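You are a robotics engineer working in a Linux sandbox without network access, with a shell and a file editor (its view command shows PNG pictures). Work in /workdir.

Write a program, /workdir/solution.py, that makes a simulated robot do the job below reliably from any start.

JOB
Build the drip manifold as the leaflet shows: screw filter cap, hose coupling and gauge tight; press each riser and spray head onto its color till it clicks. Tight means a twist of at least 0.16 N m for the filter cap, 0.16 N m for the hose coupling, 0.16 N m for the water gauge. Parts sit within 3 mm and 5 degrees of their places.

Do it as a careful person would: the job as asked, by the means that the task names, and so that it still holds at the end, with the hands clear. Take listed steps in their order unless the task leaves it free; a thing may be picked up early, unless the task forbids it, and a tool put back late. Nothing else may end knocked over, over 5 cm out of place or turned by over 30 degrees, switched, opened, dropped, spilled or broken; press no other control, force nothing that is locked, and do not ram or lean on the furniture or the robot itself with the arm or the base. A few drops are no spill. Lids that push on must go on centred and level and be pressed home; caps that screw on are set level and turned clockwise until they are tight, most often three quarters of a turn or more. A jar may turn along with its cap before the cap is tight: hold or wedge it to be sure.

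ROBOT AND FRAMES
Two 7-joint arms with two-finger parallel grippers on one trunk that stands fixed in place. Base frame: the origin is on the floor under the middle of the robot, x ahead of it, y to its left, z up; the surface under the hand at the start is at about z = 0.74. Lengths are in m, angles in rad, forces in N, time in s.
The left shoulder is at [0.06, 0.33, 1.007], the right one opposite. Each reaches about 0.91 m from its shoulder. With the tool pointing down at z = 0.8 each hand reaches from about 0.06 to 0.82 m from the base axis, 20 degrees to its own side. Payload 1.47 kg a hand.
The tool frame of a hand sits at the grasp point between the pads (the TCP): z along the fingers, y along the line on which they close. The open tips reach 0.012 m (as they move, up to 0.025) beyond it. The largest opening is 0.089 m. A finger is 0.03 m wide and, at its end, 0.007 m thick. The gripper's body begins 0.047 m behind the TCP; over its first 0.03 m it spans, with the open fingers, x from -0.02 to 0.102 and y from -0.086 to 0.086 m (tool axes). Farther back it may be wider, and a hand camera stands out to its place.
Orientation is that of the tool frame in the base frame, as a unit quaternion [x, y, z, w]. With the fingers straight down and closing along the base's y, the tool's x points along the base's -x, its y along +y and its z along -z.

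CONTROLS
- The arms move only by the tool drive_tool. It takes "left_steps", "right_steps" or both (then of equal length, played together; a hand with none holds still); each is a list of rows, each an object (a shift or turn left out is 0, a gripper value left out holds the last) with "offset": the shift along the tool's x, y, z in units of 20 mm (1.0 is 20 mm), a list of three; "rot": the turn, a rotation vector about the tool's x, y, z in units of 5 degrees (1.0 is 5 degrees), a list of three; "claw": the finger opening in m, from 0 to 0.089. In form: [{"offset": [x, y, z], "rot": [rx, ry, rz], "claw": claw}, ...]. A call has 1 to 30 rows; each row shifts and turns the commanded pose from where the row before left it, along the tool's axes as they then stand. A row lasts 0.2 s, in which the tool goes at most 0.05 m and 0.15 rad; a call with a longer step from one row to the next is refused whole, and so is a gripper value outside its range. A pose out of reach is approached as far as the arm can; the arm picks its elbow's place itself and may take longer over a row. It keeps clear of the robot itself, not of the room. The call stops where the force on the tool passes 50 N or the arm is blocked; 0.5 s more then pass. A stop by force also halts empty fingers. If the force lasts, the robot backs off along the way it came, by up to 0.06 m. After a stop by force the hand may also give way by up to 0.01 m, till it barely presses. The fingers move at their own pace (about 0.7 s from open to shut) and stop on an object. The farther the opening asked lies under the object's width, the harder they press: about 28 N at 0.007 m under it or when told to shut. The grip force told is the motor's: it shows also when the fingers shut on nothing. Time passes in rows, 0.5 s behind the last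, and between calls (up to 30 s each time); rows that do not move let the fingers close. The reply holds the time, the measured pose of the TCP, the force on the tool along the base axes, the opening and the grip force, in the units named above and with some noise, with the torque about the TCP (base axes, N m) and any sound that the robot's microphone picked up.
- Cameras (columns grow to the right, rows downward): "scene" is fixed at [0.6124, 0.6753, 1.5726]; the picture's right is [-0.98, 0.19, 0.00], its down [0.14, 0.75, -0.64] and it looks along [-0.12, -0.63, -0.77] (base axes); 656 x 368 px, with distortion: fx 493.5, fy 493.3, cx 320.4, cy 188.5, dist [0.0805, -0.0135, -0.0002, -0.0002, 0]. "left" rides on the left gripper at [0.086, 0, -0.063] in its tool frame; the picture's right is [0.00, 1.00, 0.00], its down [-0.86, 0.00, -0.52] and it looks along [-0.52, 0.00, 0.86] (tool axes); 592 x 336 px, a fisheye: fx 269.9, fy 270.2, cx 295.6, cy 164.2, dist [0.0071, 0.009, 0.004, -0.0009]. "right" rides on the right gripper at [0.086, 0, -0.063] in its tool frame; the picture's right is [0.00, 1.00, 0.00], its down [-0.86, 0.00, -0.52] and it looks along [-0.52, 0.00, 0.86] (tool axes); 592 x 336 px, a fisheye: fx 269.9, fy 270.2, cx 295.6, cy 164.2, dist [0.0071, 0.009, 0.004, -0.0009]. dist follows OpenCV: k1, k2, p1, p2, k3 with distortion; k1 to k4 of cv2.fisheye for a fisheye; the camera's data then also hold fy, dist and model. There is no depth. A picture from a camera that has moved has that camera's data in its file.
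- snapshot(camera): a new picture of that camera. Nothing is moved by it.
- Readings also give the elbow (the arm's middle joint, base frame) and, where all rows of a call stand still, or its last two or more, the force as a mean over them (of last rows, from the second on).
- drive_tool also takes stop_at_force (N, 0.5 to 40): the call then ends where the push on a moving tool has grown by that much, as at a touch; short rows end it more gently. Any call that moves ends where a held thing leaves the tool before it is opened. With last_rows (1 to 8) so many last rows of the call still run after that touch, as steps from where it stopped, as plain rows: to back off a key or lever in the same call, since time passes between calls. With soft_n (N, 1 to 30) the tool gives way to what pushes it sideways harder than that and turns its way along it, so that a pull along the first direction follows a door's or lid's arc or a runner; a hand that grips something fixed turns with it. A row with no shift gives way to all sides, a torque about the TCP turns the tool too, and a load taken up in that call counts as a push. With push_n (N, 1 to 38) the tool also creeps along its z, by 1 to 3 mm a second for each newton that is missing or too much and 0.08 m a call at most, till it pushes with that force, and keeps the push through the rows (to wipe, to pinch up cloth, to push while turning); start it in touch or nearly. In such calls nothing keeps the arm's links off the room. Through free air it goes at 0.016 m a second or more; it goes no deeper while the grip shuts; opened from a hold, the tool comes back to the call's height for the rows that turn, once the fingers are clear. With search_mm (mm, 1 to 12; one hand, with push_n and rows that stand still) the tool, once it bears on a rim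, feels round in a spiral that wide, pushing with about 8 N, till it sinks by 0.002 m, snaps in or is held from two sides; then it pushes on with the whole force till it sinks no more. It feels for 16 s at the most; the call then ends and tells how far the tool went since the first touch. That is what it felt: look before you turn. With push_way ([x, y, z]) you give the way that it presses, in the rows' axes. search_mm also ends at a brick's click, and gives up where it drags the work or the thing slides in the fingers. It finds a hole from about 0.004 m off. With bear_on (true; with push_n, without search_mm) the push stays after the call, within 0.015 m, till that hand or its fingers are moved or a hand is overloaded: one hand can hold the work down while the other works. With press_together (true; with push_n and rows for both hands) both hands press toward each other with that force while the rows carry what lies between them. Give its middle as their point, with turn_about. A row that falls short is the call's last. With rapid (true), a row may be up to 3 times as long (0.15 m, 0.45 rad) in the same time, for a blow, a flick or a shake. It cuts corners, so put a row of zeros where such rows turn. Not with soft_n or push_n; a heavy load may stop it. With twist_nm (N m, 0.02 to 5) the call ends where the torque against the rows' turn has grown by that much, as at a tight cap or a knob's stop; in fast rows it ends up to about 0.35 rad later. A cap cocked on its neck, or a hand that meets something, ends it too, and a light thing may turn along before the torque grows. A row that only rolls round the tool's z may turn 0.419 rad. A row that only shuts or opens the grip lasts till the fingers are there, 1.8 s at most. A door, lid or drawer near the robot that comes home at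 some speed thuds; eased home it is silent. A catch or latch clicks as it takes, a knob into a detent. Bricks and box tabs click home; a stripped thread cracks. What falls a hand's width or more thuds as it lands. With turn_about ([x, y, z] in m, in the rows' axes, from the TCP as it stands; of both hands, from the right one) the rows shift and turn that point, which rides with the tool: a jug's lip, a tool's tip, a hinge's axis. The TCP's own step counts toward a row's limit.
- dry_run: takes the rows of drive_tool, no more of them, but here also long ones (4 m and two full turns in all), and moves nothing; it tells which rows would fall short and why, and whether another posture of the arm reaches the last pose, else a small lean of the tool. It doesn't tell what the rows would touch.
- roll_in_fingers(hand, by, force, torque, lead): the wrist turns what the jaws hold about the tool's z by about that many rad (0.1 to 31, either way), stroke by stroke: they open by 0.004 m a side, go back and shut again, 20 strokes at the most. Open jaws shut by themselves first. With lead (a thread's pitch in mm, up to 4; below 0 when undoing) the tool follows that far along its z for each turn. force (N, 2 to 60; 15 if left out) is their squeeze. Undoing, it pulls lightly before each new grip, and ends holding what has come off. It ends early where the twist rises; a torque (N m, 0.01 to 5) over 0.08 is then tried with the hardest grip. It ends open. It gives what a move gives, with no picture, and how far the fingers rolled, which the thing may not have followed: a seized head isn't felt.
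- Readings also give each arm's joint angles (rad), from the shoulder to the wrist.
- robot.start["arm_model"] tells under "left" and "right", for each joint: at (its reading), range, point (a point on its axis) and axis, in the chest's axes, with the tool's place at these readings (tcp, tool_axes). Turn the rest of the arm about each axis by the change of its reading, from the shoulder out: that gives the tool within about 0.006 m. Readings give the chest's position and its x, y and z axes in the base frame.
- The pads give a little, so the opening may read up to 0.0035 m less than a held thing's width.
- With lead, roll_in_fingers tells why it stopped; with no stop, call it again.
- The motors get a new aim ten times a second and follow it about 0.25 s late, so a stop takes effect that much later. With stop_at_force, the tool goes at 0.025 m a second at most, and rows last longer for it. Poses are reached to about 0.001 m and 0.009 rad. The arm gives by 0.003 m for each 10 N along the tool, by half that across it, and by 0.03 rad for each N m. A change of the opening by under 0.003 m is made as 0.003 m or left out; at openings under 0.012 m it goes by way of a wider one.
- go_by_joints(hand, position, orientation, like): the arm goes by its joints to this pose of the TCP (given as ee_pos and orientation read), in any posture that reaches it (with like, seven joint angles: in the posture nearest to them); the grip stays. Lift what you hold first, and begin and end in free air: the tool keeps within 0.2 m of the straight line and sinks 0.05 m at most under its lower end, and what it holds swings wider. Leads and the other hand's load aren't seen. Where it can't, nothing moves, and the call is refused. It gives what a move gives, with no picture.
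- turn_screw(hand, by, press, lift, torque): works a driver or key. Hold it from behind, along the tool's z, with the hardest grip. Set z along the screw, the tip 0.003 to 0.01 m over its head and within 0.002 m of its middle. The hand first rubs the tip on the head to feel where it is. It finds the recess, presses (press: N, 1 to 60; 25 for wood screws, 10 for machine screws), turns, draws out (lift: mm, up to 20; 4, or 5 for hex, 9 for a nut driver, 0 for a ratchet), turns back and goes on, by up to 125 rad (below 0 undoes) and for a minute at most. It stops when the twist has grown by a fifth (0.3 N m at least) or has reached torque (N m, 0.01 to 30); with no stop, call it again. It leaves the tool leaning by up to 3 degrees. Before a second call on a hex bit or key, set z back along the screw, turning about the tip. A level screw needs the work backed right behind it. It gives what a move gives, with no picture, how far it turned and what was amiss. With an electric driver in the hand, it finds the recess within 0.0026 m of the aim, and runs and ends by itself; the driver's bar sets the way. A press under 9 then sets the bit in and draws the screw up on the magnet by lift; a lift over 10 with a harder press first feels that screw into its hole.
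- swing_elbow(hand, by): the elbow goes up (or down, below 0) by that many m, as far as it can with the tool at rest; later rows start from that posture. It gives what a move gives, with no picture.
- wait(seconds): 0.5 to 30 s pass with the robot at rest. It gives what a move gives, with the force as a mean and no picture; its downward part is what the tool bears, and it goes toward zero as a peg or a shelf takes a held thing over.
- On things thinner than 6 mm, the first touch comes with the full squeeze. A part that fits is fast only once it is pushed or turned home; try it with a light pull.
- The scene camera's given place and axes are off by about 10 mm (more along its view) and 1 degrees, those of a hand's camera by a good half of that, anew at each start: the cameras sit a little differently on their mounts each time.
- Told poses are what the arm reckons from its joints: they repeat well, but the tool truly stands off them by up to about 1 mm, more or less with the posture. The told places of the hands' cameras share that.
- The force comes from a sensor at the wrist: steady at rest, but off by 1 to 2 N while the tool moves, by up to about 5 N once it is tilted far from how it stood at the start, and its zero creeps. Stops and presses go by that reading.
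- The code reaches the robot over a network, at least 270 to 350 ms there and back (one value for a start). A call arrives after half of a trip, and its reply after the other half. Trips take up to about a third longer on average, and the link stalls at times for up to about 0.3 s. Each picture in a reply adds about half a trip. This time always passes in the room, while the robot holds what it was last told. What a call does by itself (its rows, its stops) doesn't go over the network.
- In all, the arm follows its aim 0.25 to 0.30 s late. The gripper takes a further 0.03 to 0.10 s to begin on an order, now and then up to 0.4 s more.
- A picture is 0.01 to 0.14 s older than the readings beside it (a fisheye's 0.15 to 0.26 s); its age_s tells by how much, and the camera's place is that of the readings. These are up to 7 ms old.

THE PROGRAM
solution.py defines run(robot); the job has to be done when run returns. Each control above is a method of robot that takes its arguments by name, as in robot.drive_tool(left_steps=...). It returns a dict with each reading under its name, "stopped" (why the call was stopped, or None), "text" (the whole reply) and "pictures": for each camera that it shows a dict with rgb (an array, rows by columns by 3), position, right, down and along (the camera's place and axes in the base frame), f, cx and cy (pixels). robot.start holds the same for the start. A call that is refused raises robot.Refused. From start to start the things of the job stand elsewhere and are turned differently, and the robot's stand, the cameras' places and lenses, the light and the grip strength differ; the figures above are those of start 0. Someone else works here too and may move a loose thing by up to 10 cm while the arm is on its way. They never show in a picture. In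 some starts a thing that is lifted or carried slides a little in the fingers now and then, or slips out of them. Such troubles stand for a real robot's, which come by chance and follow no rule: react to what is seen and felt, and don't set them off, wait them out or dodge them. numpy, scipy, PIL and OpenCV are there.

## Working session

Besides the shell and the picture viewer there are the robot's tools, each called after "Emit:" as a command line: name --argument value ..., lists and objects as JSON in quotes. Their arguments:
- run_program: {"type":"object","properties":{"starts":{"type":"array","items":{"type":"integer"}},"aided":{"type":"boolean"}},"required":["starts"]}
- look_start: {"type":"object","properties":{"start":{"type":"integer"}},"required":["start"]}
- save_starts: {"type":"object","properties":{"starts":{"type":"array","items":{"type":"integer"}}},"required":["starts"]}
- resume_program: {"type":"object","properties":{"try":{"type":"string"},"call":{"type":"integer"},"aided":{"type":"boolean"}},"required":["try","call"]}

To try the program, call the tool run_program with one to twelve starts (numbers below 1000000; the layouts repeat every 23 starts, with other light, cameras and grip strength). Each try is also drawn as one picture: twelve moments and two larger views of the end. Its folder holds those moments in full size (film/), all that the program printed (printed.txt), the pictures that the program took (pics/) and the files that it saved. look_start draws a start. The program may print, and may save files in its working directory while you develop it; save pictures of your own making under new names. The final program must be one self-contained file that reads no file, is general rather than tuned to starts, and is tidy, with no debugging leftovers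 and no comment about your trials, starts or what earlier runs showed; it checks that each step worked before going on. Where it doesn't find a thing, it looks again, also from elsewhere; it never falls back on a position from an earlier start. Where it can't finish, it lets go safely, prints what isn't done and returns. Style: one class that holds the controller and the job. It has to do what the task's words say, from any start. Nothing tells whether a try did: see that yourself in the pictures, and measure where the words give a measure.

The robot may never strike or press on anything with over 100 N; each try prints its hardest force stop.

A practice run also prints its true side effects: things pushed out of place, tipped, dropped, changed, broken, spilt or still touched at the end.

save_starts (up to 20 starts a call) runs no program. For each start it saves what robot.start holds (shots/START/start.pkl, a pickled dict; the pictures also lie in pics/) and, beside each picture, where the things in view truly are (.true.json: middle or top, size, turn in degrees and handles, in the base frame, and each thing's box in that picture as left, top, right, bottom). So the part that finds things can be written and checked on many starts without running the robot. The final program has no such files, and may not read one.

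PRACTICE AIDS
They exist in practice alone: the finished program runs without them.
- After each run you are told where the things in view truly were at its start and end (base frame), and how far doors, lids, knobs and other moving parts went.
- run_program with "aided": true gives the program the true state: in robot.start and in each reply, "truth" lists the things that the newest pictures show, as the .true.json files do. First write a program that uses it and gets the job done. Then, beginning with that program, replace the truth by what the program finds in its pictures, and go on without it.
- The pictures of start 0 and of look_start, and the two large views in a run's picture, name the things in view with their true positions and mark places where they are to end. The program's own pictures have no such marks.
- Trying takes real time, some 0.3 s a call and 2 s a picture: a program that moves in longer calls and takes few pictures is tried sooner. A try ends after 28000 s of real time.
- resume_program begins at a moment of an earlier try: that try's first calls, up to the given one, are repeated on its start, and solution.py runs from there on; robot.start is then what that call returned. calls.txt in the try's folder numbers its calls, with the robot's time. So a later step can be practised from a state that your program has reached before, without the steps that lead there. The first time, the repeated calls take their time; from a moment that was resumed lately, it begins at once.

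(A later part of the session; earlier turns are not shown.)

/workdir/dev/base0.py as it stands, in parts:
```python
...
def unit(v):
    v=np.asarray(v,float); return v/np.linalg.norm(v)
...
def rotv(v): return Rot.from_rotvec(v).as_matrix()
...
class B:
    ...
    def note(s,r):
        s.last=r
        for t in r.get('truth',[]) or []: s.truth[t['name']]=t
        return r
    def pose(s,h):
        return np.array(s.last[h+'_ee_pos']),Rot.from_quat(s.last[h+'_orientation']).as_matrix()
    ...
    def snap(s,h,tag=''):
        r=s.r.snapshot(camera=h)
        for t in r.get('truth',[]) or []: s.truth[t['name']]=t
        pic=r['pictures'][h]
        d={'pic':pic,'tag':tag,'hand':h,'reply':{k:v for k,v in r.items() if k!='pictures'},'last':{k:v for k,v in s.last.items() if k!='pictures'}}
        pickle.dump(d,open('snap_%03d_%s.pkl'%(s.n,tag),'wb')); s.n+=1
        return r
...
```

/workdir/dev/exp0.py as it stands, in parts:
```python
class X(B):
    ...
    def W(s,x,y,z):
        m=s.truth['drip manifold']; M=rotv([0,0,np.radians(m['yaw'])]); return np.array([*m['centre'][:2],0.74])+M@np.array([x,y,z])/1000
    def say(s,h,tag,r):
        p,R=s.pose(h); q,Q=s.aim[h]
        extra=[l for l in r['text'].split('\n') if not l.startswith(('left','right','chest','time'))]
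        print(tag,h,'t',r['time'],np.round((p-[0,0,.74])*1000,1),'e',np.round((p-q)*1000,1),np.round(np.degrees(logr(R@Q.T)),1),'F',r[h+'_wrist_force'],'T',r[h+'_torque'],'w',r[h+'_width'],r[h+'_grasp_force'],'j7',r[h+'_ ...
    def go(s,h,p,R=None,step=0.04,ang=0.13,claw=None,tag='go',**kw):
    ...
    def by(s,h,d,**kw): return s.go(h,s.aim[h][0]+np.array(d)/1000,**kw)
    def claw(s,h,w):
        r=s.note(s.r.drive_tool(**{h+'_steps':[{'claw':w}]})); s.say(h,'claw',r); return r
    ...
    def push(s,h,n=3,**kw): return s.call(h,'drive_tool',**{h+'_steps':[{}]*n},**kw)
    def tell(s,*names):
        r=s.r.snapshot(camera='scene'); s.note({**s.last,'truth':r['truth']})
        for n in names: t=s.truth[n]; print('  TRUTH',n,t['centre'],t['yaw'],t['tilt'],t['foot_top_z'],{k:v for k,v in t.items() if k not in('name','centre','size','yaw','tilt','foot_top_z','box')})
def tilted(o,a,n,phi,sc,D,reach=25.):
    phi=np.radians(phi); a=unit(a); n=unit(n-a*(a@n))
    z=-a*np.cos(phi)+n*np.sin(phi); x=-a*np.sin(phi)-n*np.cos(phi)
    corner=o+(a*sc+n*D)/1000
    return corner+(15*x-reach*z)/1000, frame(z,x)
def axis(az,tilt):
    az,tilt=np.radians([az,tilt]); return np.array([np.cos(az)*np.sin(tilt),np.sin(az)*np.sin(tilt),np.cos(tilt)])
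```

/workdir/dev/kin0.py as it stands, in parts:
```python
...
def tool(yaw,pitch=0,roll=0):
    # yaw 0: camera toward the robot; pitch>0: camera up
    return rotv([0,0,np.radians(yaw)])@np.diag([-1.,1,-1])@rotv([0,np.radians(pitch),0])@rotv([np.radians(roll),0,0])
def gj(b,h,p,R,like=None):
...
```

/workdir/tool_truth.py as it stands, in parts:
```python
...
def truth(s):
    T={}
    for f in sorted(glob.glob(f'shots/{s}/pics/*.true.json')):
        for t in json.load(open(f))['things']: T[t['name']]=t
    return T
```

```bash
cd /workdir; cat runs/009*/log.txt | grep -v '^go.*[0-9] $' | sed 's/the commanded pose now lies.*//; s/ right t / /' | cut -c1-240
```

```text
claw 8.5 [ 623.2 -260.3   74.5] e [ 0.2 -0.3 -0.5] [0.  0.1 0. ] F [-0.3, -0.3, -0.5] T [0.04, -0.04, 0.0] w 0.0129 27.9 j7 -3.074 
  TRUTH yellow riser [0.605, -0.075, 0.849] -84.0 0 [0.808, 0.89] {}
seat 18.1 [605.5 -75.3 126.9] e [ 0.5 -0.3 16.4] [-0.1  0.1  0. ] F [-0.4, -0.1, -0.6] T [0.01, -0.05, 0.0] w 0.0129 27.6 j7 -2.702 ["stopped in row 5 (right hand): the force on the tool changed by as much as was asked; 
  TRUTH yellow riser [0.605, -0.075, 0.84] -84.0 0 [0.799, 0.881] {}
stair 19.9 [605.7 -75.2 127. ] e [0.2 0.1 2.1] [ 0.1  0.1 -0. ] F [-1.6, -0.7, 2.5] T [-0.04, 0.06, 0.01] w 0.0129 28.1 j7 -2.702 
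stair 21.1 [605.7 -75.1 127. ] e [0.2 0.2 4.1] [ 0.1  0.1 -0. ] F [-3.1, -1.5, 5.4] T [-0.03, 0.1, 0.01] w 0.0129 27.3 j7 -2.702 
stair 22.2 [605.9 -75.1 127. ] e [0.4 0.2 6.1] [0.1 0.1 0.1] F [-4.1, -2.2, 8.5] T [-0.06, 0.2, 0.02] w 0.0129 27.8 j7 -2.702 
stair 23.3 [606.7 -75.2 126.9] e [1.2 0.1 8. ] [ 0.1 -0.  -0. ] F [-4.5, -2.7, 10.8] T [-0.05, 0.2, 0.02] w 0.0129 28.0 j7 -2.702 
stair 24.4 [607.6 -75.  126.9] e [ 2.1  0.3 10. ] [ 0.2 -0.1 -0. ] F [-4.1, -2.9, 13.2] T [-0.03, 0.22, 0.02] w 0.0129 28.2 j7 -2.704 
stair 25.5 [608.1 -75.  126.8] e [ 2.6  0.3 11.9] [ 0.1 -0.3  0. ] F [-3.8, -3.2, 15.8] T [-0.14, 0.22, 0.02] w 0.0129 27.9 j7 -2.7 
stair 26.7 [609.7 -75.3 126.6] e [ 4.2  0.  13.7] [ 0.2 -0.6 -0.1] F [-2.8, -3.4, 16.9] T [-0.16, 0.24, 0.02] w 0.0129 28.1 j7 -2.7 
stair 27.9 [610.1 -75.4 126.5] e [ 4.6 -0.1 15.6] [ 0.2 -0.7 -0.1] F [-2.3, -3.7, 19.5] T [-0.16, 0.22, 0.02] w 0.0129 27.4 j7 -2.7 
stair 29.0 [611.2 -75.5 126.3] e [ 5.7 -0.2 17.4] [ 0.3 -0.8 -0.1] F [-1.5, -3.8, 20.3] T [-0.16, 0.22, 0.02] w 0.0129 28.1 j7 -2.7 
stair 30.1 [611.7 -75.7 126.1] e [ 6.2 -0.4 19.2] [ 0.5 -0.9 -0.1] F [-1.5, -3.5, 22.7] T [-0.19, 0.23, 0.02] w 0.0129 27.7 j7 -2.702 
stair 31.2 [607.9 -75.9 113.3] e [ 2.4 -0.6  8.4] [ 0.1 -0.5 -0.1] F [-3.0, -2.7, 10.6] T [-0.13, -0.02, 0.01] w 0.0123 28.4 j7 -2.698 ['heard: snap']
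stair 32.4 [608.  -75.9 113.3] e [ 2.5 -0.6 10.4] [ 0.1 -0.5 -0.1] F [-4.1, -3.1, 13.7] T [-0.13, 0.09, 0.02] w 0.0123 27.7 j7 -2.7 
  TRUTH yellow riser [0.605, -0.076, 0.831] -76.0 0 [0.79, 0.871] {}
  TRUTH drip manifold [0.605, 0.001, 0.78] -90.0 0 [0.74, 0.82] {}
claw 36.0 [607.9 -76.  111.8] e [ 2.4 -0.7  8.9] [-0.1  0.1 -0.1] F [-0.7, 0.1, -0.2] T [-0.02, -0.1, 0.0] w 0.0297 0.0 j7 -2.698 
  TRUTH yellow riser [0.605, -0.076, 0.831] -76.0 0 [0.79, 0.871] {}
gj right [ 0.522 -0.125  0.89 ] err [ 0.1 -0.4 -0. ] [ 0.08 -0.02  0.1 ] t 48.0 [1.276, 1.009, -0.993, 1.325, 0.087, 1.696, 2.124] None None
claw 49.1 [ 521.8 -124.8  149.5] e [ 0.1 -0.3 -0. ] [ 0.1 -0.   0.1] F [-0.1, 0.2, -0.4] T [-0.07, 0.0, 0.02] w 0.0297 0.2 j7 2.124 
claw 54.7 [ 521.4 -125.3   29.2] e [-0.3 -0.8 -0.3] [ 0.1 -0.   0.1] F [-0.2, 0.2, -0.4] T [-0.08, 0.0, 0.02] w 0.0129 28.4 j7 2.213 
  TRUTH red riser [0.517, -0.145, 0.929] 147.0 95 [0.915, 0.942] {}
gj right [ 0.532 -0.038  0.95 ] err [-0.1 -0.1  0.2] [ 0.26  0.08 -0.02] t 65.4 [1.114, 0.042, -0.501, 2.26, -1.204, 0.431, -1.492] None None
  TRUTH red riser [0.605, -0.038, 0.841] 166.0 2 [0.807, 0.874] {}
seat 71.2 [581.4 -37.9 111.9] e [-0.3  0.1 17.3] [ 0. -0.  0.] F [-0.4, 0.0, -0.4] T [0.0, -0.07, 0.0] w 0.0129 27.5 j7 -1.162 ["stopped in row 5 (right hand): the force on the tool changed by as much as was asked; 
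  TRUTH red riser [0.605, -0.038, 0.833] 166.0 2 [0.8, 0.867] {}
stair 72.9 [581.4 -37.9 111.5] e [0.  0.  1.6] [ 0.   0.  -0.1] F [-1.3, -0.9, 3.0] T [-0.03, -0.06, -0.01] w 0.0129 27.8 j7 -1.152 
stair 74.0 [581.3 -37.9 111.5] e [-0.1  0.   3.6] [ 0.  -0.1  0. ] F [-2.5, -1.5, 4.9] T [-0.04, -0.1, -0.02] w 0.0129 27.7 j7 -1.145 
stair 75.2 [581.3 -37.9 111.4] e [-0.1  0.   5.5] [ 0.  -0.3 -0.1] F [-3.5, -2.3, 8.2] T [-0.07, -0.09, -0.04] w 0.0129 27.5 j7 -1.134 
stair 76.3 [582.3 -37.7 111.3] e [0.9 0.2 7.4] [ 0.1 -0.5 -0.3] F [-3.3, -3.0, 10.4] T [-0.08, -0.14, -0.04] w 0.0129 28.2 j7 -1.121 
stair 77.5 [582.5 -37.7 111.1] e [1.1 0.2 9.2] [ 0.1 -0.8 -0.2] F [-4.0, -3.2, 13.1] T [-0.09, -0.22, -0.04] w 0.0129 28.1 j7 -1.101 
stair 78.5 [583.1 -37.4 111. ] e [ 1.7  0.5 11.1] [ 0.3 -1.  -0.4] F [-4.5, -3.5, 15.7] T [-0.11, -0.32, -0.05] w 0.0129 27.9 j7 -1.087 
stair 79.6 [583.8 -37.4 110.9] e [ 2.4  0.5 13. ] [ 0.4 -1.1 -0.3] F [-4.4, -3.1, 18.2] T [-0.14, -0.4, -0.08] w 0.0129 28.0 j7 -1.068 
stair 80.8 [585.1 -37.3 110.6] e [ 3.7  0.6 14.7] [ 0.4 -1.4 -0.3] F [-3.4, -2.6, 19.5] T [-0.15, -0.38, -0.1] w 0.0129 28.0 j7 -1.061 
stair 81.9 [582.  -38.6  99.3] e [ 0.6 -0.7  5.4] [ 0.1 -0.5 -0.2] F [-3.5, -3.9, 7.9] T [-0.03, -0.17, -0.01] w 0.0123 27.6 j7 -1.042 ['heard: snap']
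stair 83.0 [582.  -38.5  99.3] e [ 0.6 -0.6  7.4] [ 0.  -0.5 -0.4] F [-5.1, -4.2, 11.8] T [-0.09, -0.16, -0.07] w 0.0123 27.7 j7 -1.038 
stair 84.1 [582.  -38.5  99.2] e [ 0.6 -0.6  9.3] [ 0.2 -0.8 -0.4] F [-6.9, -4.9, 14.8] T [-0.07, -0.26, -0.07] w 0.0123 27.6 j7 -1.023 
stair 85.2 [582.  -38.5  99.1] e [ 0.6 -0.6 11.2] [ 0.3 -1.  -0.4] F [-8.3, -5.7, 18.0] T [-0.06, -0.3, -0.06] w 0.0123 27.6 j7 -1.005 
  TRUTH red riser [0.605, -0.039, 0.823] 164.0 0 [0.79, 0.856] {}
  TRUTH drip manifold [0.605, 0.001, 0.78] -90.0 0 [0.74, 0.82] {}
claw 88.4 [581.8 -38.5  99.1] e [ 0.4 -0.6 11.2] [ 0.3 -1.1 -0.4] F [-0.2, 0.0, -0.6] T [-0.01, -0.08, 0.0] w 0.0297 0.1 j7 -1.0 
  TRUTH red riser [0.605, -0.039, 0.823] 164.0 0 [0.79, 0.856] {}
gj right [0.438 0.031 0.89 ] err [ 0.1  0.  -0.7] [ 0.21  0.06 -0.09] t 94.9 [2.318, -0.876, -1.785, 2.396, -0.981, 0.166, -0.223] None None
claw 96.2 [438.5  31.2 150.2] e [ 0.2 -0.3  0.1] [ 0.1  0.1 -0.1] F [0.0, 0.1, -0.5] T [0.04, -0.01, -0.01] w 0.0336 0.0 j7 -0.227 
claw 102.4 [437.9  31.4  30. ] e [-0.4 -0.1 -0.1] [ 0.1  0.1 -0.1] F [-0.1, -0.1, -0.5] T [0.05, -0.02, -0.01] w 0.0171 27.7 j7 -0.19 
  TRUTH red spray head [0.439, 0.036, 0.929] -165.0 90 [0.92, 0.937] {}
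gj right [ 0.533 -0.039  0.947] err [0.3 0.  0. ] [ 0.   -0.03  0.  ] t 109.6 [2.374, -0.623, -1.532, 2.236, -1.648, 1.007, -1.393] None None
  TRUTH red spray head [0.604, -0.038, 0.872] -180.0 1 [0.861, 0.883] {}
seat 115.6 [583.3 -38.8 129.7] e [ 0.1  0.2 12.6] [0.1 0.1 0. ] F [-0.2, 0.2, -1.1] T [0.01, -0.11, 0.01] w 0.0168 28.4 j7 -1.312 ["stopped in row 5 (right hand): the force on the tool changed by as much as was asked; 
  TRUTH red spray head [0.605, -0.039, 0.865] -180.0 1 [0.854, 0.876] {}
stair 117.2 [583.4 -38.6 129.9] e [0.1 0.2 2.2] [-0.1 -0.3 -0.1] F [-1.5, -0.9, 2.5] T [-0.02, -0.18, -0.03] w 0.0168 28.2 j7 -1.307 
stair 118.3 [583.4 -38.6 129.3] e [0.1 0.2 3.6] [-0.1 -0.4 -0. ] F [-2.0, -1.6, 4.9] T [-0.06, -0.18, -0.06] w 0.0168 28.2 j7 -1.304 
stair 119.4 [583.4 -38.6 128.9] e [0.1 0.2 5.2] [-0.1 -0.6 -0. ] F [-3.1, -2.6, 7.5] T [-0.05, -0.2, -0.06] w 0.0168 27.5 j7 -1.3 
stair 120.5 [583.4 -38.5 128.4] e [0.1 0.3 6.7] [-0.1 -0.7 -0.2] F [-3.8, -3.8, 11.0] T [-0.05, -0.22, -0.06] w 0.0168 28.5 j7 -1.293 
stair 121.7 [583.5 -38.7 128. ] e [0.2 0.1 8.3] [-0.1 -0.9 -0.3] F [-4.7, -4.4, 12.8] T [-0.09, -0.31, -0.1] w 0.0168 27.8 j7 -1.29 
stair 122.8 [583.3 -38.3 127. ] e [0.  0.5 9.3] [-0.1 -1.1 -0.3] F [-5.3, -5.6, 15.1] T [-0.1, -0.32, -0.11] w 0.0168 28.1 j7 -1.285 
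stair 123.9 [583.2 -38.3 126.7] e [-0.1  0.5 11. ] [-0.1 -1.2 -0.4] F [-4.3, -5.6, 17.1] T [-0.07, -0.38, -0.09] w 0.0168 27.4 j7 -1.278 
stair 125.1 [583.5 -38.3 126.3] e [ 0.2  0.5 12.6] [-0.1 -1.5 -0.3] F [-5.2, -6.5, 19.1] T [-0.11, -0.43, -0.14] w 0.0171 28.0 j7 -1.274 
  TRUTH red spray head [0.605, -0.039, 0.862] -180.0 1 [0.851, 0.873] {}
  TRUTH drip manifold [0.605, 0.001, 0.78] -90.0 0 [0.74, 0.82] {}
claw 128.4 [583.4 -38.5 126.2] e [ 0.1  0.3 12.5] [-0.2 -1.5 -0.3] F [-0.3, 0.0, -0.5] T [0.0, -0.09, 0.0] w 0.03 0.0 j7 -1.272 
  TRUTH red spray head [0.605, -0.039, 0.862] -180.0 1 [0.851, 0.873] {}
```

```bash
cd /workdir
cat dev/base0.py dev/kin0.py dev/exp0.py > solution.py; cat >> solution.py <<'E'
def run(robot):
    b=X(robot); b.tell('drip manifold'); W=b.W; h='right'; Z=np.array([0,0,1e-3]); UP=np.array([0,0,1.])
    def C(n): return np.array([*b.truth[n]['centre'][:2],0.74])
    def jump(p,R):
        if gj(b,h,p,R): b.aim[h]=(np.array(p),R)
    def way(): return (b.aim[h][1].T@-UP).tolist()
    # press red head with shut fingers
    b.by(h,[0,0,60]); c=C('red spray head'); jump(c+Z*230,tool(-30,0)); b.claw(h,0); b.go(h,c+Z*(132+25+6)); b.by(h,[0,0,-15],step=0.003,stop_at_force=3,tag='seat')
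    for f in (15,25,35):
        r=b.push(h,8,push_n=f,soft_n=1); b.tell('red spray head')
        if 'heard' in r['text']: break
    b.by(h,[0,0,80]); b.tell('red spray head','drip manifold')
    # green riser, off by 2.5, search
    c=C('green riser'); R=tool(-30,0)
    b.go(h,c+Z*220,R,claw=0.03); b.go(h,c+Z*(25+60),step=0.02); b.claw(h,0.0); b.by(h,[0,0,120],step=0.02)
    b.go(h,W(113,0,200)); b.go(h,W(113+2,2,61.5+78+5))
    b.by(h,[0,0,-25],step=0.003,stop_at_force=3,tag='seat'); b.tell('green riser')
    b.push(h,3,push_n=32,search_mm=5); b.tell('green riser','drip manifold'); b.claw(h,0.03); b.by(h,[0,0,80]); b.tell('green riser')
    # blue riser, off by 1, soft push
    c=C('blue riser')
    b.go(h,c+Z*220,R,claw=0.03); b.go(h,c+Z*(25+70),step=0.02); b.claw(h,0.0); b.by(h,[0,0,120],step=0.02)
    b.go(h,W(150,0,215)); b.go(h,W(150+1,0,61.5+88+5))
    b.by(h,[0,0,-25],step=0.003,stop_at_force=3,tag='seat'); b.tell('blue riser')
    for f in (10,32):
        b.push(h,10,push_n=f,soft_n=1); b.tell('blue riser','drip manifold')
    b.claw(h,0.03); b.by(h,[0,0,90]); b.tell('blue riser')
    # green head off by 2 with search
    a=axis(5,90); o=np.array(b.truth['green spray head']['centre'])-a*0.0105; o[2]=0.7483
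    p,R=tilted(o,a,-UP,45,8,6.5)
    b.go(h,[0.45,-0.1,1.0]); jump(p+Z*120,R); b.claw(h,0.034); b.go(h,p+Z*30); b.go(h,p,step=0.005,stop_at_force=4); b.claw(h,0); b.by(h,[0,0,200],step=0.02)
    t=b.truth['green riser']; top=np.array([*t['centre'][:2],t['centre'][2]+0.048])
    p,R=tilted(top+Z*6+[0.0015,0.0015,0],UP,np.array([1.,0,0]),45,8,6.5)
    jump(p+Z*70+[-.05,0,0],R); b.go(h,p+Z*70); b.go(h,p); b.snap(h,'gh'); b.tell('green spray head')
    b.by(h,[0,0,-20],step=0.003,stop_at_force=3,tag='seat'); b.tell('green spray head','green riser')
    b.push(h,3,push_n=32,search_mm=5,push_way=way()); b.tell('green spray head','drip manifold'); b.snap(h,'gh'); b.claw(h,0.03); b.by(h,[-60,0,60]); b.tell('green spray head'); b.snap(h,'gh')
    b.go(h,[0.35,-0.35,1.05])
    # coupling
    h='left'
    a=axis(72,104); o=np.array(b.truth['hose coupling']['centre'])-a*0.02
    p,R=tilted(o,a,-UP,50,8,10)
    jump(p+Z*120,R); b.claw(h,0.05); b.go(h,p+Z*30); b.snap(h,'hc'); b.go(h,p,step=0.005,stop_at_force=4); b.claw(h,0); b.by(h,[0,0,180],step=0.02); b.snap(h,'hc'); b.tell('hose coupling')
    p,R=tilted(W(-150,0,72+6),UP,unit([1.,-0.3,0]),50,8,10)
    jump(p+Z*90+[-.05,0,0],R); b.go(h,p+Z*90); b.go(h,p); b.snap(h,'hc'); b.tell('hose coupling')
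    b.by(h,[0,0,-25],step=0.003,stop_at_force=3,tag='seat'); b.tell('hose coupling'); b.snap(h,'hc')
    b.claw(h,0.05); b.by(h,[-30,0,80]); b.tell('hose coupling')
    c=C('hose coupling'); jump(c+Z*200,tool(240,0)); b.claw(h,0.04); b.go(h,c+Z*(25+73)); b.snap(h,'hc')
    def spin(a,ang,**kw):
        p,R=b.aim[h]; n=int(np.ceil(abs(a)/ang)); rows=[{'rot':[0,0,a/n/np.radians(5)]}]*n
        r=b.note(robot.drive_tool(left_steps=rows,**kw)); b.aim[h]=(p,R@rotv([0,0,a])); b.say(h,'spin%.2f'%a,r)
        if r['stopped']: b.aim[h]=b.pose(h)
        return r
    for k in range(8):
        b.claw(h,0.0); r=spin(4,0.4,twist_nm=0.08); b.tell('hose coupling')
        if r['stopped']: break
        b.claw(h,0.04); spin(-4,0.41); b.by(h,[0,0,-1])
    for k in range(10):
        r=spin(0.08,0.04)
        if abs(r['left_torque'][2])>0.24: break
    b.claw(h,0.04); b.tell('hose coupling','drip manifold'); b.by(h,[0,0,80])
E
```

```text
(no output)
```

Emit:
resume_program --try "runs/009_start13" --call 94 --aided true

```text
start 13: the program ran to its end; ended at 373 s after 133 calls; force stops 1, the hardest at 64 N; side effects: none; picture: runs/010_start13/film.png
truly, at the start (base frame, m): drip manifold middle [0.605, 0.001, 0.78], turned -90.0 degrees; filter screen middle [0.764, 0.319, 0.763], turned -133.0 degrees; filter cap middle [0.46, 0.218, 0.754], turned 80.0 degrees; hose coupling middle [0.612, 0.294, 0.753], turned 72.0 degrees; water gauge middle [0.637, 0.386, 0.759], turned 133.0 degrees; red riser middle [0.517, -0.145, 0.748], turned 145.0 degrees; red spray head middle [0.439, 0.036, 0.748], turned -99.0 degrees; yellow riser middle [0.623, -0.26, 0.787], turned -85.0 degrees; yellow spray head middle [0.47, -0.189, 0.748], turned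 15.0 degrees; green riser middle [0.462, -0.275, 0.795], turned -85.0 degrees; green spray head middle [0.482, 0.01, 0.748], turned 5.0 degrees; blue riser middle [0.569, -0.265, 0.802], turned -85.0 degrees; blue spray head middle [0.806, -0.278, 0.748], turned -143.0 degrees; gauge block middle [0.505, 0.12, 0.748], turned -90.0 degrees; riser block middle [0.542, -0.268, 0.749], turned -85.0 degrees; manifold leaflet middle [0.794, -0.027, 0.873], turned -90.0 degrees
truly, at the end (base frame, m): drip manifold middle [0.623, -0.008, 0.78], turned -98.0 degrees; filter screen middle [0.764, 0.319, 0.763], turned -133.0 degrees; filter cap middle [0.46, 0.218, 0.754], turned 80.0 degrees; hose coupling middle [0.644, 0.141, 0.822], turned 153.0 degrees; water gauge middle [0.636, 0.387, 0.759], turned 133.0 degrees; red riser middle [0.526, -0.083, 0.748], turned 160.0 degrees; red spray head middle [0.586, 0.001, 0.766], turned 164.0 degrees; yellow riser middle [0.612, -0.084, 0.831], turned -84.0 degrees; yellow spray head middle [0.47, -0.189, 0.748], turned 15.0 degrees; green riser middle [0.678, -0.145, 0.748], turned -167.0 degrees; green spray head middle [0.679, -0.081, 0.748], turned 178.0 degrees; blue riser middle [0.602, -0.157, 0.846], turned -87.0 degrees; blue spray head middle [0.806, -0.278, 0.748], turned -143.0 degrees; gauge block middle [0.505, 0.12, 0.748], turned -90.0 degrees; manifold leaflet middle [0.794, -0.027, 0.873], turned -90.0 degrees; motor capacitor middle [0.645, 0.46, 0.766], turned -90.0 degrees
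```

```bash
cd /workdir; cat runs/010*/log.txt | grep -v '^go.*[0-9] $' | grep -v '^gj\|^claw' | sed 's/the commanded pose now lies.*//; s/ right t / /' | cut -c1-400
```

```text
  TRUTH drip manifold [0.605, 0.001, 0.78] -90.0 0 [0.74, 0.82] {}
seat 136.9 [605.1 -39.  147.7] e [ 0.1  0.  -0.3] [-0.1  0.   0.2] F [-0.6, 0.2, -0.2] T [-0.04, -0.09, 0.01] w 0.0 21.2 j7 -1.993 
drive_tool 139.4 [605.7 -38.8 107.2] e [  0.7   0.2 -40.8] [-0.  -0.1  0.1] F [-3.8, -2.5, 10.5] T [-0.03, 0.03, 0.0] w 0.0 22.2 j7 -1.977 
  TRUTH red spray head [0.606, -0.039, 0.813] -180.0 0 [0.802, 0.823] {}
drive_tool 142.7 [605.5 -39.  107. ] e [-0.2 -0.2 -0.2] [ 0.3 -0.6  0. ] F [-0.8, -1.0, 25.0] T [-0.02, 0.01, 0.03] w 0.0 21.9 j7 -1.976 
  TRUTH red spray head [0.606, -0.039, 0.813] -180.0 0 [0.802, 0.823] {}
drive_tool 145.8 [605.4 -39.1 106.9] e [-0.1 -0.1 -0.1] [ 0.3 -0.3  0. ] F [0.6, 0.1, 34.6] T [0.01, 0.01, 0.01] w 0.0 22.7 j7 -1.976 
  TRUTH red spray head [0.606, -0.039, 0.813] -180.0 0 [0.802, 0.823] {}
  TRUTH red spray head [0.603, -0.041, 0.813] 180.0 0 [0.802, 0.823] {}
  TRUTH drip manifold [0.605, 0.001, 0.78] -90.0 0 [0.74, 0.82] {}
seat 163.7 [ 600.1 -119.5  120. ] e [-6.9 -5.5  0.5] [-1.   2.3  0.1] F [-0.4, 0.3, 0.3] T [-0.05, -0.03, 0.01] w 0.0129 28.1 j7 -2.117 ["stopped in row 2 (right hand): the force on the tool changed by as much as was asked; 
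  TRUTH green riser [0.605, -0.123, 0.85] -70.0 4 [0.802, 0.899] {}
drive_tool 171.9 [ 599.1 -124.8  108. ] e [ -1.   -5.3 -12. ] [-0.1  0.  -0.2] F [-1.0, -0.5, 1.2] T [-0.02, 0.04, 0.0] w 0.0129 27.9 j7 -2.11 ['the right tool went since the first touch: [-0.0011, -0.0054, -0.0119]', 'stopped in row 3 (right hand): it sank and bears again, or is held from two sides; the commanded pose is now the measured one']
  TRUTH green riser [0.604, -0.128, 0.838] -71.0 3 [0.79, 0.887] {}
  TRUTH drip manifold [0.605, 0.001, 0.78] -90.0 0 [0.74, 0.82] {}
  TRUTH green riser [0.608, -0.135, 0.837] -77.0 9 [0.787, 0.886] {}
seat 189.2 [ 605.2 -149.5  146.2] e [ 0.2  0.5 16.7] [ 0.   0.1 -0.1] F [-0.1, -0.2, -0.8] T [0.02, 0.0, 0.0] w 0.0129 27.8 j7 -2.176 ["stopped in row 5 (right hand): the force on the tool changed by as much as was asked; 
  TRUTH blue riser [0.606, -0.15, 0.855] -80.0 0 [0.8, 0.911] {}
drive_tool 192.7 [ 604.9 -149.   137.9] e [-0.3  0.5 -8.3] [-0.4  0.2 -0.1] F [-1.6, -0.2, 10.2] T [-0.06, 0.04, 0.0] w 0.0129 27.7 j7 -2.166 
  TRUTH blue riser [0.605, -0.149, 0.847] -80.0 0 [0.791, 0.902] {}
  TRUTH drip manifold [0.605, 0.001, 0.78] -90.0 0 [0.74, 0.82] {}
drive_tool 196.1 [ 603.9 -149.6  136.8] e [-1.  -0.6 -1.1] [ 0.3 -1.1  0. ] F [-0.9, -0.1, 32.8] T [-0.07, 0.12, -0.02] w 0.0129 28.1 j7 -2.161 ['heard: snap']
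  TRUTH blue riser [0.604, -0.15, 0.846] -80.0 0 [0.79, 0.901] {}
  TRUTH drip manifold [0.605, 0.001, 0.78] -90.0 0 [0.74, 0.82] {}
  TRUTH blue riser [0.604, -0.15, 0.846] -80.0 0 [0.79, 0.901] {}
go 211.7 [487.4  10.8  35. ] e [0.8 0.4 4.9] [ 0.2 -0.1  0.2] F [-0.8, -0.2, 0.5] T [0.01, -0.11, -0.01] w 0.0336 0.1 j7 -2.548 ["stopped in row 7 (right hand): the force on the tool changed by as much as was asked; 
go 222.7 [ 648.6 -142.4  161.5] e [ 7.9  0.1 73.4] [-0.7 -2.   0.2] F [0.3, -0.9, -1.0] T [0.06, -0.11, 0.08] w 0.0168 27.9 j7 -1.351 ['stops so far: 1, the hardest at 64 N', 'stopped in row 2 (right hand): the force on the tool passed its limit at 64 N (the readings are from after the stop); the commanded pose is now the measured one']
  TRUTH green spray head [0.675, -0.14, 0.9] 180.0 2 [0.889, 0.911] {}
seat 226.5 [ 648.6 -140.4  145.2] e [0.  2.  3.7] [-0.  -0.1  0.1] F [-0.4, 0.3, 0.1] T [-0.03, -0.06, -0.02] w 0.0168 28.0 j7 -1.271 ['stops so far: 1, the hardest at 64 N', "stopped in row 7 (right hand): the force on the tool changed by as much as was asked; 
  TRUTH green spray head [0.675, -0.14, 0.882] 180.0 2 [0.871, 0.893] {}
  TRUTH green riser [0.665, -0.155, 0.759] -150.0 110 [0.732, 0.786] {}
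drive_tool 233.5 [ 649.2 -140.5  135.3] e [ 0.6 -0.1 -9.9] [-3.1  7.8  0.7] F [-2.6, -1.0, 1.7] T [-0.03, -0.05, 0.02] w 0.0168 27.5 j7 -1.707 ['the right tool went since the first touch: [0.0006, -0.0003, -0.0098]', 'stops so far: 1, the hardest at 64 N', 'stopped in row 3 (right hand): it sank and bears again, or is held from two sides; the commanded pose is now the measured one']
  TRUTH green spray head [0.675, -0.141, 0.868] -180.0 7 [0.856, 0.88] {}
  TRUTH drip manifold [0.627, -0.007, 0.78] -97.0 0 [0.74, 0.82] {}
go 237.6 [ 589.2 -141.1  194.5] e [ 0.  -0.6 -0.8] [ 0.  -0.  -0.1] F [-0.2, -0.3, -0.6] T [0.03, -0.09, 0.02] w 0.03 0.0 j7 -1.897 ['stops so far: 1, the hardest at 64 N']
  TRUTH green spray head [0.679, -0.081, 0.748] 178.0 90 [0.738, 0.759] {}
go 242.3 [ 350.4 -350.5  310.1] e [ 0.4 -0.5  0.1] [0.1 0.  0. ] F [0.1, 0.0, -0.4] T [-0.01, -0.03, -0.01] w 0.03 0.0 j7 -2.805 ['stops so far: 1, the hardest at 64 N']
go left t 248.9 [610.8 290.9  63.6] e [-0.4 -0.6  0.6] [ 0.1 -0.1 -0.2] F [0.0, 0.1, 0.3] T [0.02, -0.01, 0.02] w 0.0501 0.0 j7 -2.323 ['stops so far: 1, the hardest at 64 N']
go left t 251.8 [611.8 291.8  33.1] e [0.6 0.3 0.1] [ 0.3 -0.1 -0.1] F [-0.3, 0.0, 1.7] T [0.16, -0.08, 0.06] w 0.0501 0.1 j7 -2.346 ['stops so far: 1, the hardest at 64 N']
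go left t 256.3 [610.9 291.5 213.8] e [-0.3  0.   0.8] [ 0.2 -0.   0.1] F [-0.6, -0.4, -1.0] T [-0.01, -0.05, 0.06] w 0.03 27.5 j7 -2.15 ['stops so far: 1, the hardest at 64 N']
  TRUTH hose coupling [0.611, 0.294, 0.933] 74.0 104 [0.914, 0.953] {}
go left t 266.5 [626.3 145.9 181.4] e [ 0.4 -0.   0.8] [-0.2  0.1 -0. ] F [-0.5, -0.1, -0.5] T [-0.01, -0.04, 0.04] w 0.03 28.1 j7 1.389 ['stops so far: 1, the hardest at 64 N']
go left t 268.1 [625.8 146.1  90.5] e [-0.1  0.2 -0.1] [-0.1  0.   0. ] F [-0.4, -0.7, -0.7] T [0.03, -0.05, 0.12] w 0.03 27.4 j7 1.232 ['stops so far: 1, the hardest at 64 N']
  TRUTH hose coupling [0.645, 0.14, 0.838] 163.0 1 [0.818, 0.859] {}
seat left t 271.0 [625.3 146.5  85.4] e [-0.6  0.6 19.8] [0.  0.  0.1] F [-0.8, -0.2, -0.5] T [0.06, 0.04, 0.1] w 0.03 27.7 j7 1.225 ['stops so far: 1, the hardest at 64 N', "stopped in row 4 (left hand): the force on the tool changed by as much as was asked; 
  TRUTH hose coupling [0.644, 0.14, 0.833] 160.0 0 [0.813, 0.853] {}
go left t 275.1 [595.3 146.1 164.8] e [ 0.  -0.4 -0.6] [-0.   0.1 -0.2] F [-0.3, -0.6, -0.2] T [0.03, -0.06, 0.09] w 0.0501 0.0 j7 1.21 ['stops so far: 1, the hardest at 64 N']
  TRUTH hose coupling [0.644, 0.141, 0.831] 159.0 0 [0.811, 0.851] {}
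go left t 281.6 [643.4 140.7  97.5] e [-0.6 -0.3 -0.5] [0.1 0.1 0. ] F [-0.4, -0.5, -0.1] T [0.07, -0.06, 0.02] w 0.04 0.1 j7 0.934 ['stops so far: 1, the hardest at 64 N']
spin4.00 left t 288.6 [643.4 140.8  96.8] e [-0.6 -0.2 -1.2] [ 0.   0.  -0.1] F [-0.3, -0.5, -1.4] T [0.06, -0.07, 0.0] w 0.0297 27.9 j7 -2.765 ['stops so far: 1, the hardest at 64 N']
  TRUTH hose coupling [0.643, 0.141, 0.83] -70.0 0 [0.81, 0.85] {}
spin-4.00 left t 294.4 [644.  140.6  98.1] e [ 0.  -0.4  0.1] [-0.1 -0.2  0.1] F [-0.1, -0.6, -0.1] T [0.07, -0.02, 0.02] w 0.0395 0.1 j7 0.929 ['stops so far: 1, the hardest at 64 N']
go left t 295.5 [643.5 141.1  96.6] e [-0.5  0.1 -0.4] [-0.1 -0.2 -0.1] F [-0.2, -0.6, -0.2] T [0.07, -0.03, 0.02] w 0.0395 0.0 j7 0.923 ['stops so far: 1, the hardest at 64 N']
spin4.00 left t 301.8 [643.4 140.8  95.3] e [-0.6 -0.2 -1.7] [0.2 0.1 0.2] F [-0.1, -1.0, -1.4] T [0.08, -0.03, 0.01] w 0.0297 27.9 j7 -2.747 ['stops so far: 1, the hardest at 64 N']
  TRUTH hose coupling [0.644, 0.141, 0.829] 61.0 0 [0.809, 0.849] {}
spin-4.00 left t 307.4 [643.9 140.9  97.2] e [-0.1 -0.1  0.2] [-0.  -0.2  0.2] F [0.0, -0.7, -0.2] T [0.09, 0.0, 0.02] w 0.0395 0.0 j7 0.927 ['stops so far: 1, the hardest at 64 N']
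go left t 308.6 [644.  141.2  95.8] e [ 0.   0.2 -0.2] [-0.2 -0.1  0. ] F [0.1, -0.6, 0.0] T [0.07, 0.02, 0.02] w 0.0395 0.1 j7 0.92 ['stops so far: 1, the hardest at 64 N']
spin4.00 left t 314.9 [643.5 140.8  94.6] e [-0.5 -0.2 -1.4] [0.2 0.1 0.1] F [0.0, -0.9, -1.2] T [0.06, -0.02, 0.0] w 0.03 27.8 j7 -2.751 ['stops so far: 1, the hardest at 64 N']
  TRUTH hose coupling [0.644, 0.141, 0.827] -168.0 0 [0.807, 0.847] {}
spin-4.00 left t 320.5 [644.1 140.7  96.5] e [ 0.1 -0.3  0.5] [-0.2 -0.3  0.4] F [0.2, -1.0, -0.3] T [0.12, 0.02, 0.02] w 0.04 0.1 j7 0.925 ['stops so far: 1, the hardest at 64 N']
go left t 321.7 [644.1 140.8  95. ] e [ 0.1 -0.2  0. ] [-0.2 -0.1  0.1] F [0.0, -0.7, 0.1] T [0.09, 0.0, 0.01] w 0.04 0.0 j7 0.92 ['stops so far: 1, the hardest at 64 N']
spin4.00 left t 328.0 [643.5 141.1  93.8] e [-0.5  0.1 -1.2] [ 0.2 -0.2 -0.1] F [0.1, -0.7, -1.3] T [0.1, -0.02, 0.02] w 0.0291 27.8 j7 -2.765 ['stops so far: 1, the hardest at 64 N']
  TRUTH hose coupling [0.643, 0.141, 0.826] -37.0 0 [0.806, 0.846] {}
spin-4.00 left t 333.5 [643.9 139.9  95.6] e [-0.1 -1.1  0.6] [0. 0. 0.] F [-0.5, -0.7, 0.0] T [0.09, -0.08, 0.01] w 0.0395 0.0 j7 0.923 ['stops so far: 1, the hardest at 64 N']
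go left t 334.8 [644.3 141.1  94.7] e [0.3 0.1 0.7] [0. 0. 0.] F [0.0, -0.8, 0.1] T [0.13, 0.0, 0.01] w 0.0395 0.1 j7 0.922 ['stops so far: 1, the hardest at 64 N']
spin4.00 left t 341.5 [643.8 140.5  94. ] e [-0.2 -0.5  0. ] [ 0.3  0.  -0. ] F [-0.4, -1.5, -0.4] T [0.25, 0.01, -0.01] w 0.0297 28.0 j7 -2.765 ['stops so far: 1, the hardest at 64 N']
  TRUTH hose coupling [0.645, 0.141, 0.826] 94.0 0 [0.806, 0.846] {}
spin-4.00 left t 347.2 [644.2 140.6  94.3] e [ 0.2 -0.4  0.3] [ 0.  -0.3  0. ] F [0.0, -0.5, 0.2] T [0.06, 0.0, 0.01] w 0.04 0.1 j7 0.92 ['stops so far: 1, the hardest at 64 N']
go left t 348.3 [643.9 140.4  92.6] e [-0.1 -0.6 -0.4] [ 0.1 -0.1 -0.3] F [0.2, -0.6, 0.1] T [0.08, 0.03, 0.03] w 0.04 0.0 j7 0.915 ['stops so far: 1, the hardest at 64 N']
spin4.00 left t 354.5 [643.5 140.6  91.9] e [-0.5 -0.4 -1.1] [ 0.2 -0.1  0.2] F [-0.3, -1.1, -1.5] T [0.17, -0.03, 0.0] w 0.03 27.1 j7 -2.758 ['stops so far: 1, the hardest at 64 N']
  TRUTH hose coupling [0.643, 0.14, 0.824] -135.0 0 [0.804, 0.844] {}
spin-4.00 left t 360.2 [644.3 140.   93. ] e [ 0.3 -1.   0. ] [-0.  -0.4  0.3] F [0.2, -0.7, -0.5] T [0.09, 0.02, 0.02] w 0.04 0.1 j7 0.925 ['stops so far: 1, the hardest at 64 N']
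go left t 361.2 [644.2 140.5  91.5] e [ 0.2 -0.5 -0.5] [ 0.  -0.3  0. ] F [0.2, -0.7, 0.1] T [0.06, 0.02, 0.01] w 0.04 0.2 j7 0.918 ['stops so far: 1, the hardest at 64 N']
spin4.00 left t 364.7 [644.4 141.   91.9] e [ 0.4  0.  -0.1] [-1.000e-01 -4.000e-01  1.704e+02] F [0.7, 0.2, 0.3] T [0.07, 0.01, -0.1] w 0.0288 27.9 j7 -0.026 ['stops so far: 1, the hardest at 64 N', 'stopped in row 4 (left hand): the torque grew by the amount asked; the commanded pose is now the measured one']
  TRUTH hose coupling [0.644, 0.141, 0.822] 166.0 0 [0.802, 0.842] {}
spin0.08 left t 366.6 [644.4 140.9  91.9] e [ 0.  -0.1  0. ] [-0.  -0.   0.7] F [0.0, -1.1, 0.0] T [0.11, 0.01, 0.18] w 0.0288 28.3 j7 -0.087 ['stops so far: 1, the hardest at 64 N']
spin0.08 left t 368.0 [644.4 140.9  91.8] e [ 0.  -0.1 -0.1] [-0.1 -0.   0.7] F [0.2, -0.9, 0.1] T [0.08, 0.0, 0.17] w 0.0288 27.7 j7 -0.159 ['stops so far: 1, the hardest at 64 N']
spin0.08 left t 369.3 [644.4 140.8  91.8] e [ 0.  -0.2 -0.1] [-0.  -0.   0.8] F [0.2, -1.1, 0.0] T [0.09, 0.03, 0.28] w 0.0288 28.5 j7 -0.23 ['stops so far: 1, the hardest at 64 N']
  TRUTH hose coupling [0.644, 0.141, 0.822] 153.0 0 [0.802, 0.842] {}
  TRUTH drip manifold [0.623, -0.008, 0.78] -98.0 0 [0.74, 0.82] {}
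go left t 372.7 [644.6 141.6 171.9] e [0.2 0.6 0. ] [-0.  -0.   0.3] F [0.3, -0.7, 0.1] T [0.08, 0.04, 0.02] w 0.0403 0.1 j7 -0.199 ['stops so far: 1, the hardest at 64 N']
```

```bash
cd /workdir; head -24 runs/010*/log.txt | cut -c1-170; sed -n '50,75p' runs/010*/calls.txt | tr '\n' ';'; echo;  sed -n '50,75p' runs/009*/calls.txt | tr '\n' ';'; ls runs/010*/ runs/010*/film; cat runs/010*/printed.txt | head
```

```text
  TRUTH drip manifold [0.605, 0.001, 0.78] -90.0 0 [0.74, 0.82] {}
go right t 129.7 [522.6 -38.6 221.3] e [-0.3  0.1 -0.1] [-0.1  0.1 -0. ] F [-0.2, -0.4, -1.0] T [0.04, -0.14, 0.03] w 0.03 0.0 j7 -1.529 
gj right [ 0.605 -0.039  0.97 ] err [ 0.  -0.4 -0.1] [-0.08  0.14  0.2 ] t 131.9 [0.215, 0.552, 0.391, 1.319, -0.206, 1.314, -2.016] None None
claw right t 133.4 [605.  -39.5 229.7] e [ 0.  -0.5 -0.3] [-0.1  0.   0.2] F [-0.2, 0.2, -0.3] T [-0.03, -0.04, 0.0] w 0.0 21.9 j7 -2.016 
go right t 134.8 [605.5 -39.  163.6] e [0.5 0.  0.6] [-0.1  0.   0.2] F [-0.1, 0.5, 0.0] T [-0.08, 0.0, 0.01] w 0.0 21.3 j7 -1.997 
seat right t 136.9 [605.1 -39.  147.7] e [ 0.1  0.  -0.3] [-0.1  0.   0.2] F [-0.6, 0.2, -0.2] T [-0.04, -0.09, 0.01] w 0.0 21.2 j7 -1.993 
drive_tool right t 139.4 [605.7 -38.8 107.2] e [  0.7   0.2 -40.8] [-0.  -0.1  0.1] F [-3.8, -2.5, 10.5] T [-0.03, 0.03, 0.0] w 0.0 22.2 j7 -1.977 
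  TRUTH red spray head [0.606, -0.039, 0.813] -180.0 0 [0.802, 0.823] {}
drive_tool right t 142.7 [605.5 -39.  107. ] e [-0.2 -0.2 -0.2] [ 0.3 -0.6  0. ] F [-0.8, -1.0, 25.0] T [-0.02, 0.01, 0.03] w 0.0 21.9 j7 -1.976 
  TRUTH red spray head [0.606, -0.039, 0.813] -180.0 0 [0.802, 0.823] {}
drive_tool right t 145.8 [605.4 -39.1 106.9] e [-0.1 -0.1 -0.1] [ 0.3 -0.3  0. ] F [0.6, 0.1, 34.6] T [0.01, 0.01, 0.01] w 0.0 22.7 j7 -1.976 
  TRUTH red spray head [0.606, -0.039, 0.813] -180.0 0 [0.802, 0.823] {}
go right t 147.9 [600.1 -43.6 158.6] e [ -5.3  -4.5 -28.3] [-1.  2.  0.] F [-0.1, 0.0, 0.0] T [0.0, -0.02, 0.0] w 0.0 21.5 j7 -1.998 
  TRUTH red spray head [0.603, -0.041, 0.813] 180.0 0 [0.802, 0.823] {}
  TRUTH drip manifold [0.605, 0.001, 0.78] -90.0 0 [0.74, 0.82] {}
go right t 151.7 [ 458.  -278.6  200.5] e [ -3.   -3.6 -19.5] [-1.   2.2  0.2] F [-0.2, 0.1, -0.2] T [-0.02, -0.04, 0.0] w 0.03 0.1 j7 -2.527 
go right t 154.8 [ 452.5 -280.8   65.8] e [ -8.5  -5.8 -19.2] [-1.   2.2  0.2] F [-0.5, 0.5, -0.4] T [-0.07, -0.08, 0.0] w 0.03 0.0 j7 -2.452 
claw right t 156.1 [ 451.8 -281.    65.8] e [ -9.2  -6.  -19.2] [-1.   2.2  0.2] F [-0.4, -0.2, -0.6] T [-0.02, -0.04, 0.0] w 0.0129 27.4 j7 -2.452 
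go right t 158.2 [ 456.7 -278.7  185.9] e [ -4.3  -3.7 -19.1] [-1.   2.2  0.2] F [-0.3, -0.2, -0.9] T [0.02, -0.03, 0.0] w 0.0129 28.1 j7 -2.52 
go right t 161.0 [ 600.5 -116.8  173.8] e [ -4.5  -4.8 -26.2] [-0.9  2.3  0.1] F [-0.4, 0.1, -0.5] T [-0.02, -0.05, 0.0] w 0.0129 27.8 j7 -2.131 
go right t 162.4 [ 600.1 -119.4  120. ] e [ -6.9  -5.4 -24.5] [-1.   2.3  0.1] F [-1.8, -0.2, 3.8] T [-0.09, 0.03, 0.0] w 0.0129 28.0 j7 -2.117 
seat right t 163.7 [ 600.1 -119.5  120. ] e [-6.9 -5.5  0.5] [-1.   2.3  0.1] F [-0.4, 0.3, 0.3] T [-0.05, -0.03, 0.01] w 0.0129 28.1 j7 -2.117 ["stopped in row 2 (right 
  TRUTH green riser [0.605, -0.123, 0.85] -70.0 4 [0.802, 0.899] {}
drive_tool right t 171.9 [ 599.1 -124.8  108. ] e [ -1.   -5.3 -12. ] [-0.1  0.  -0.2] F [-1.0, -0.5, 1.2] T [-0.02, 0.04, 0.0] w 0.0129 27.9 j7 -2.11 ['the right tool we
50 70.6 s drive_tool;51 71.8 s drive_tool;52 72.8 s drive_tool;53 73.9 s drive_tool;54 75.0 s drive_tool;55 76.2 s drive_tool;56 77.3 s drive_tool;57 78.3 s drive_tool;58 79.5 s drive_tool;59 79.9 s snapshot;60 80.4 s snapshot;61 82.1 s drive_tool;62 83.6 s drive_tool;63 84.0 s snapshot;64 85.6 s drive_tool;65 91.2 s go_by_joints;66 92.8 s drive_tool;67 94.3 s drive_tool;68 94.8 s snapshot;69 97.3 s drive_tool;70 98.9 s drive_tool;71 101.8 s drive_tool;72 102.2 s snapshot;73 102.7 s snapshot;74 106.7 s go_by_joints;75 108.1 s drive_tool;
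50 76.3 s drive_tool;51 77.5 s drive_tool;52 78.5 s drive_tool;53 79.6 s drive_tool;54 80.8 s drive_tool;55 81.9 s drive_tool;56 83.0 s drive_tool;57 84.1 s drive_tool;58 85.2 s drive_tool;59 85.6 s snapshot;60 86.1 s snapshot;61 88.4 s drive_tool;62 90.0 s drive_tool;63 90.3 s snapshot;64 92.3 s drive_tool;65 94.9 s go_by_joints;66 96.2 s drive_tool;67 97.7 s drive_tool;68 98.2 s snapshot;69 100.7 s drive_tool;70 102.4 s drive_tool;71 105.3 s drive_tool;72 105.7 s snapshot;73 106.2 s snapshot;74 109.6 s go_by_joints;75 111.0 s drive_tool;runs/010_start13/:
calls.txt
film
film.png
log.txt
pics
printed.txt
snap_000_gh.pkl
snap_001_gh.pkl
snap_002_gh.pkl
snap_003_hc.pkl
snap_004_hc.pkl
snap_005_hc.pkl
snap_006_hc.pkl
snap_007_hc.pkl
solution.py

runs/010_start13/film:
00_0s.png
01_32s.png
02_59s.png
03_97s.png
04_137s.png
05_164s.png
06_190s.png
07_227s.png
08_271s.png
09_328s.png
10_355s.png
11_373s.png
```

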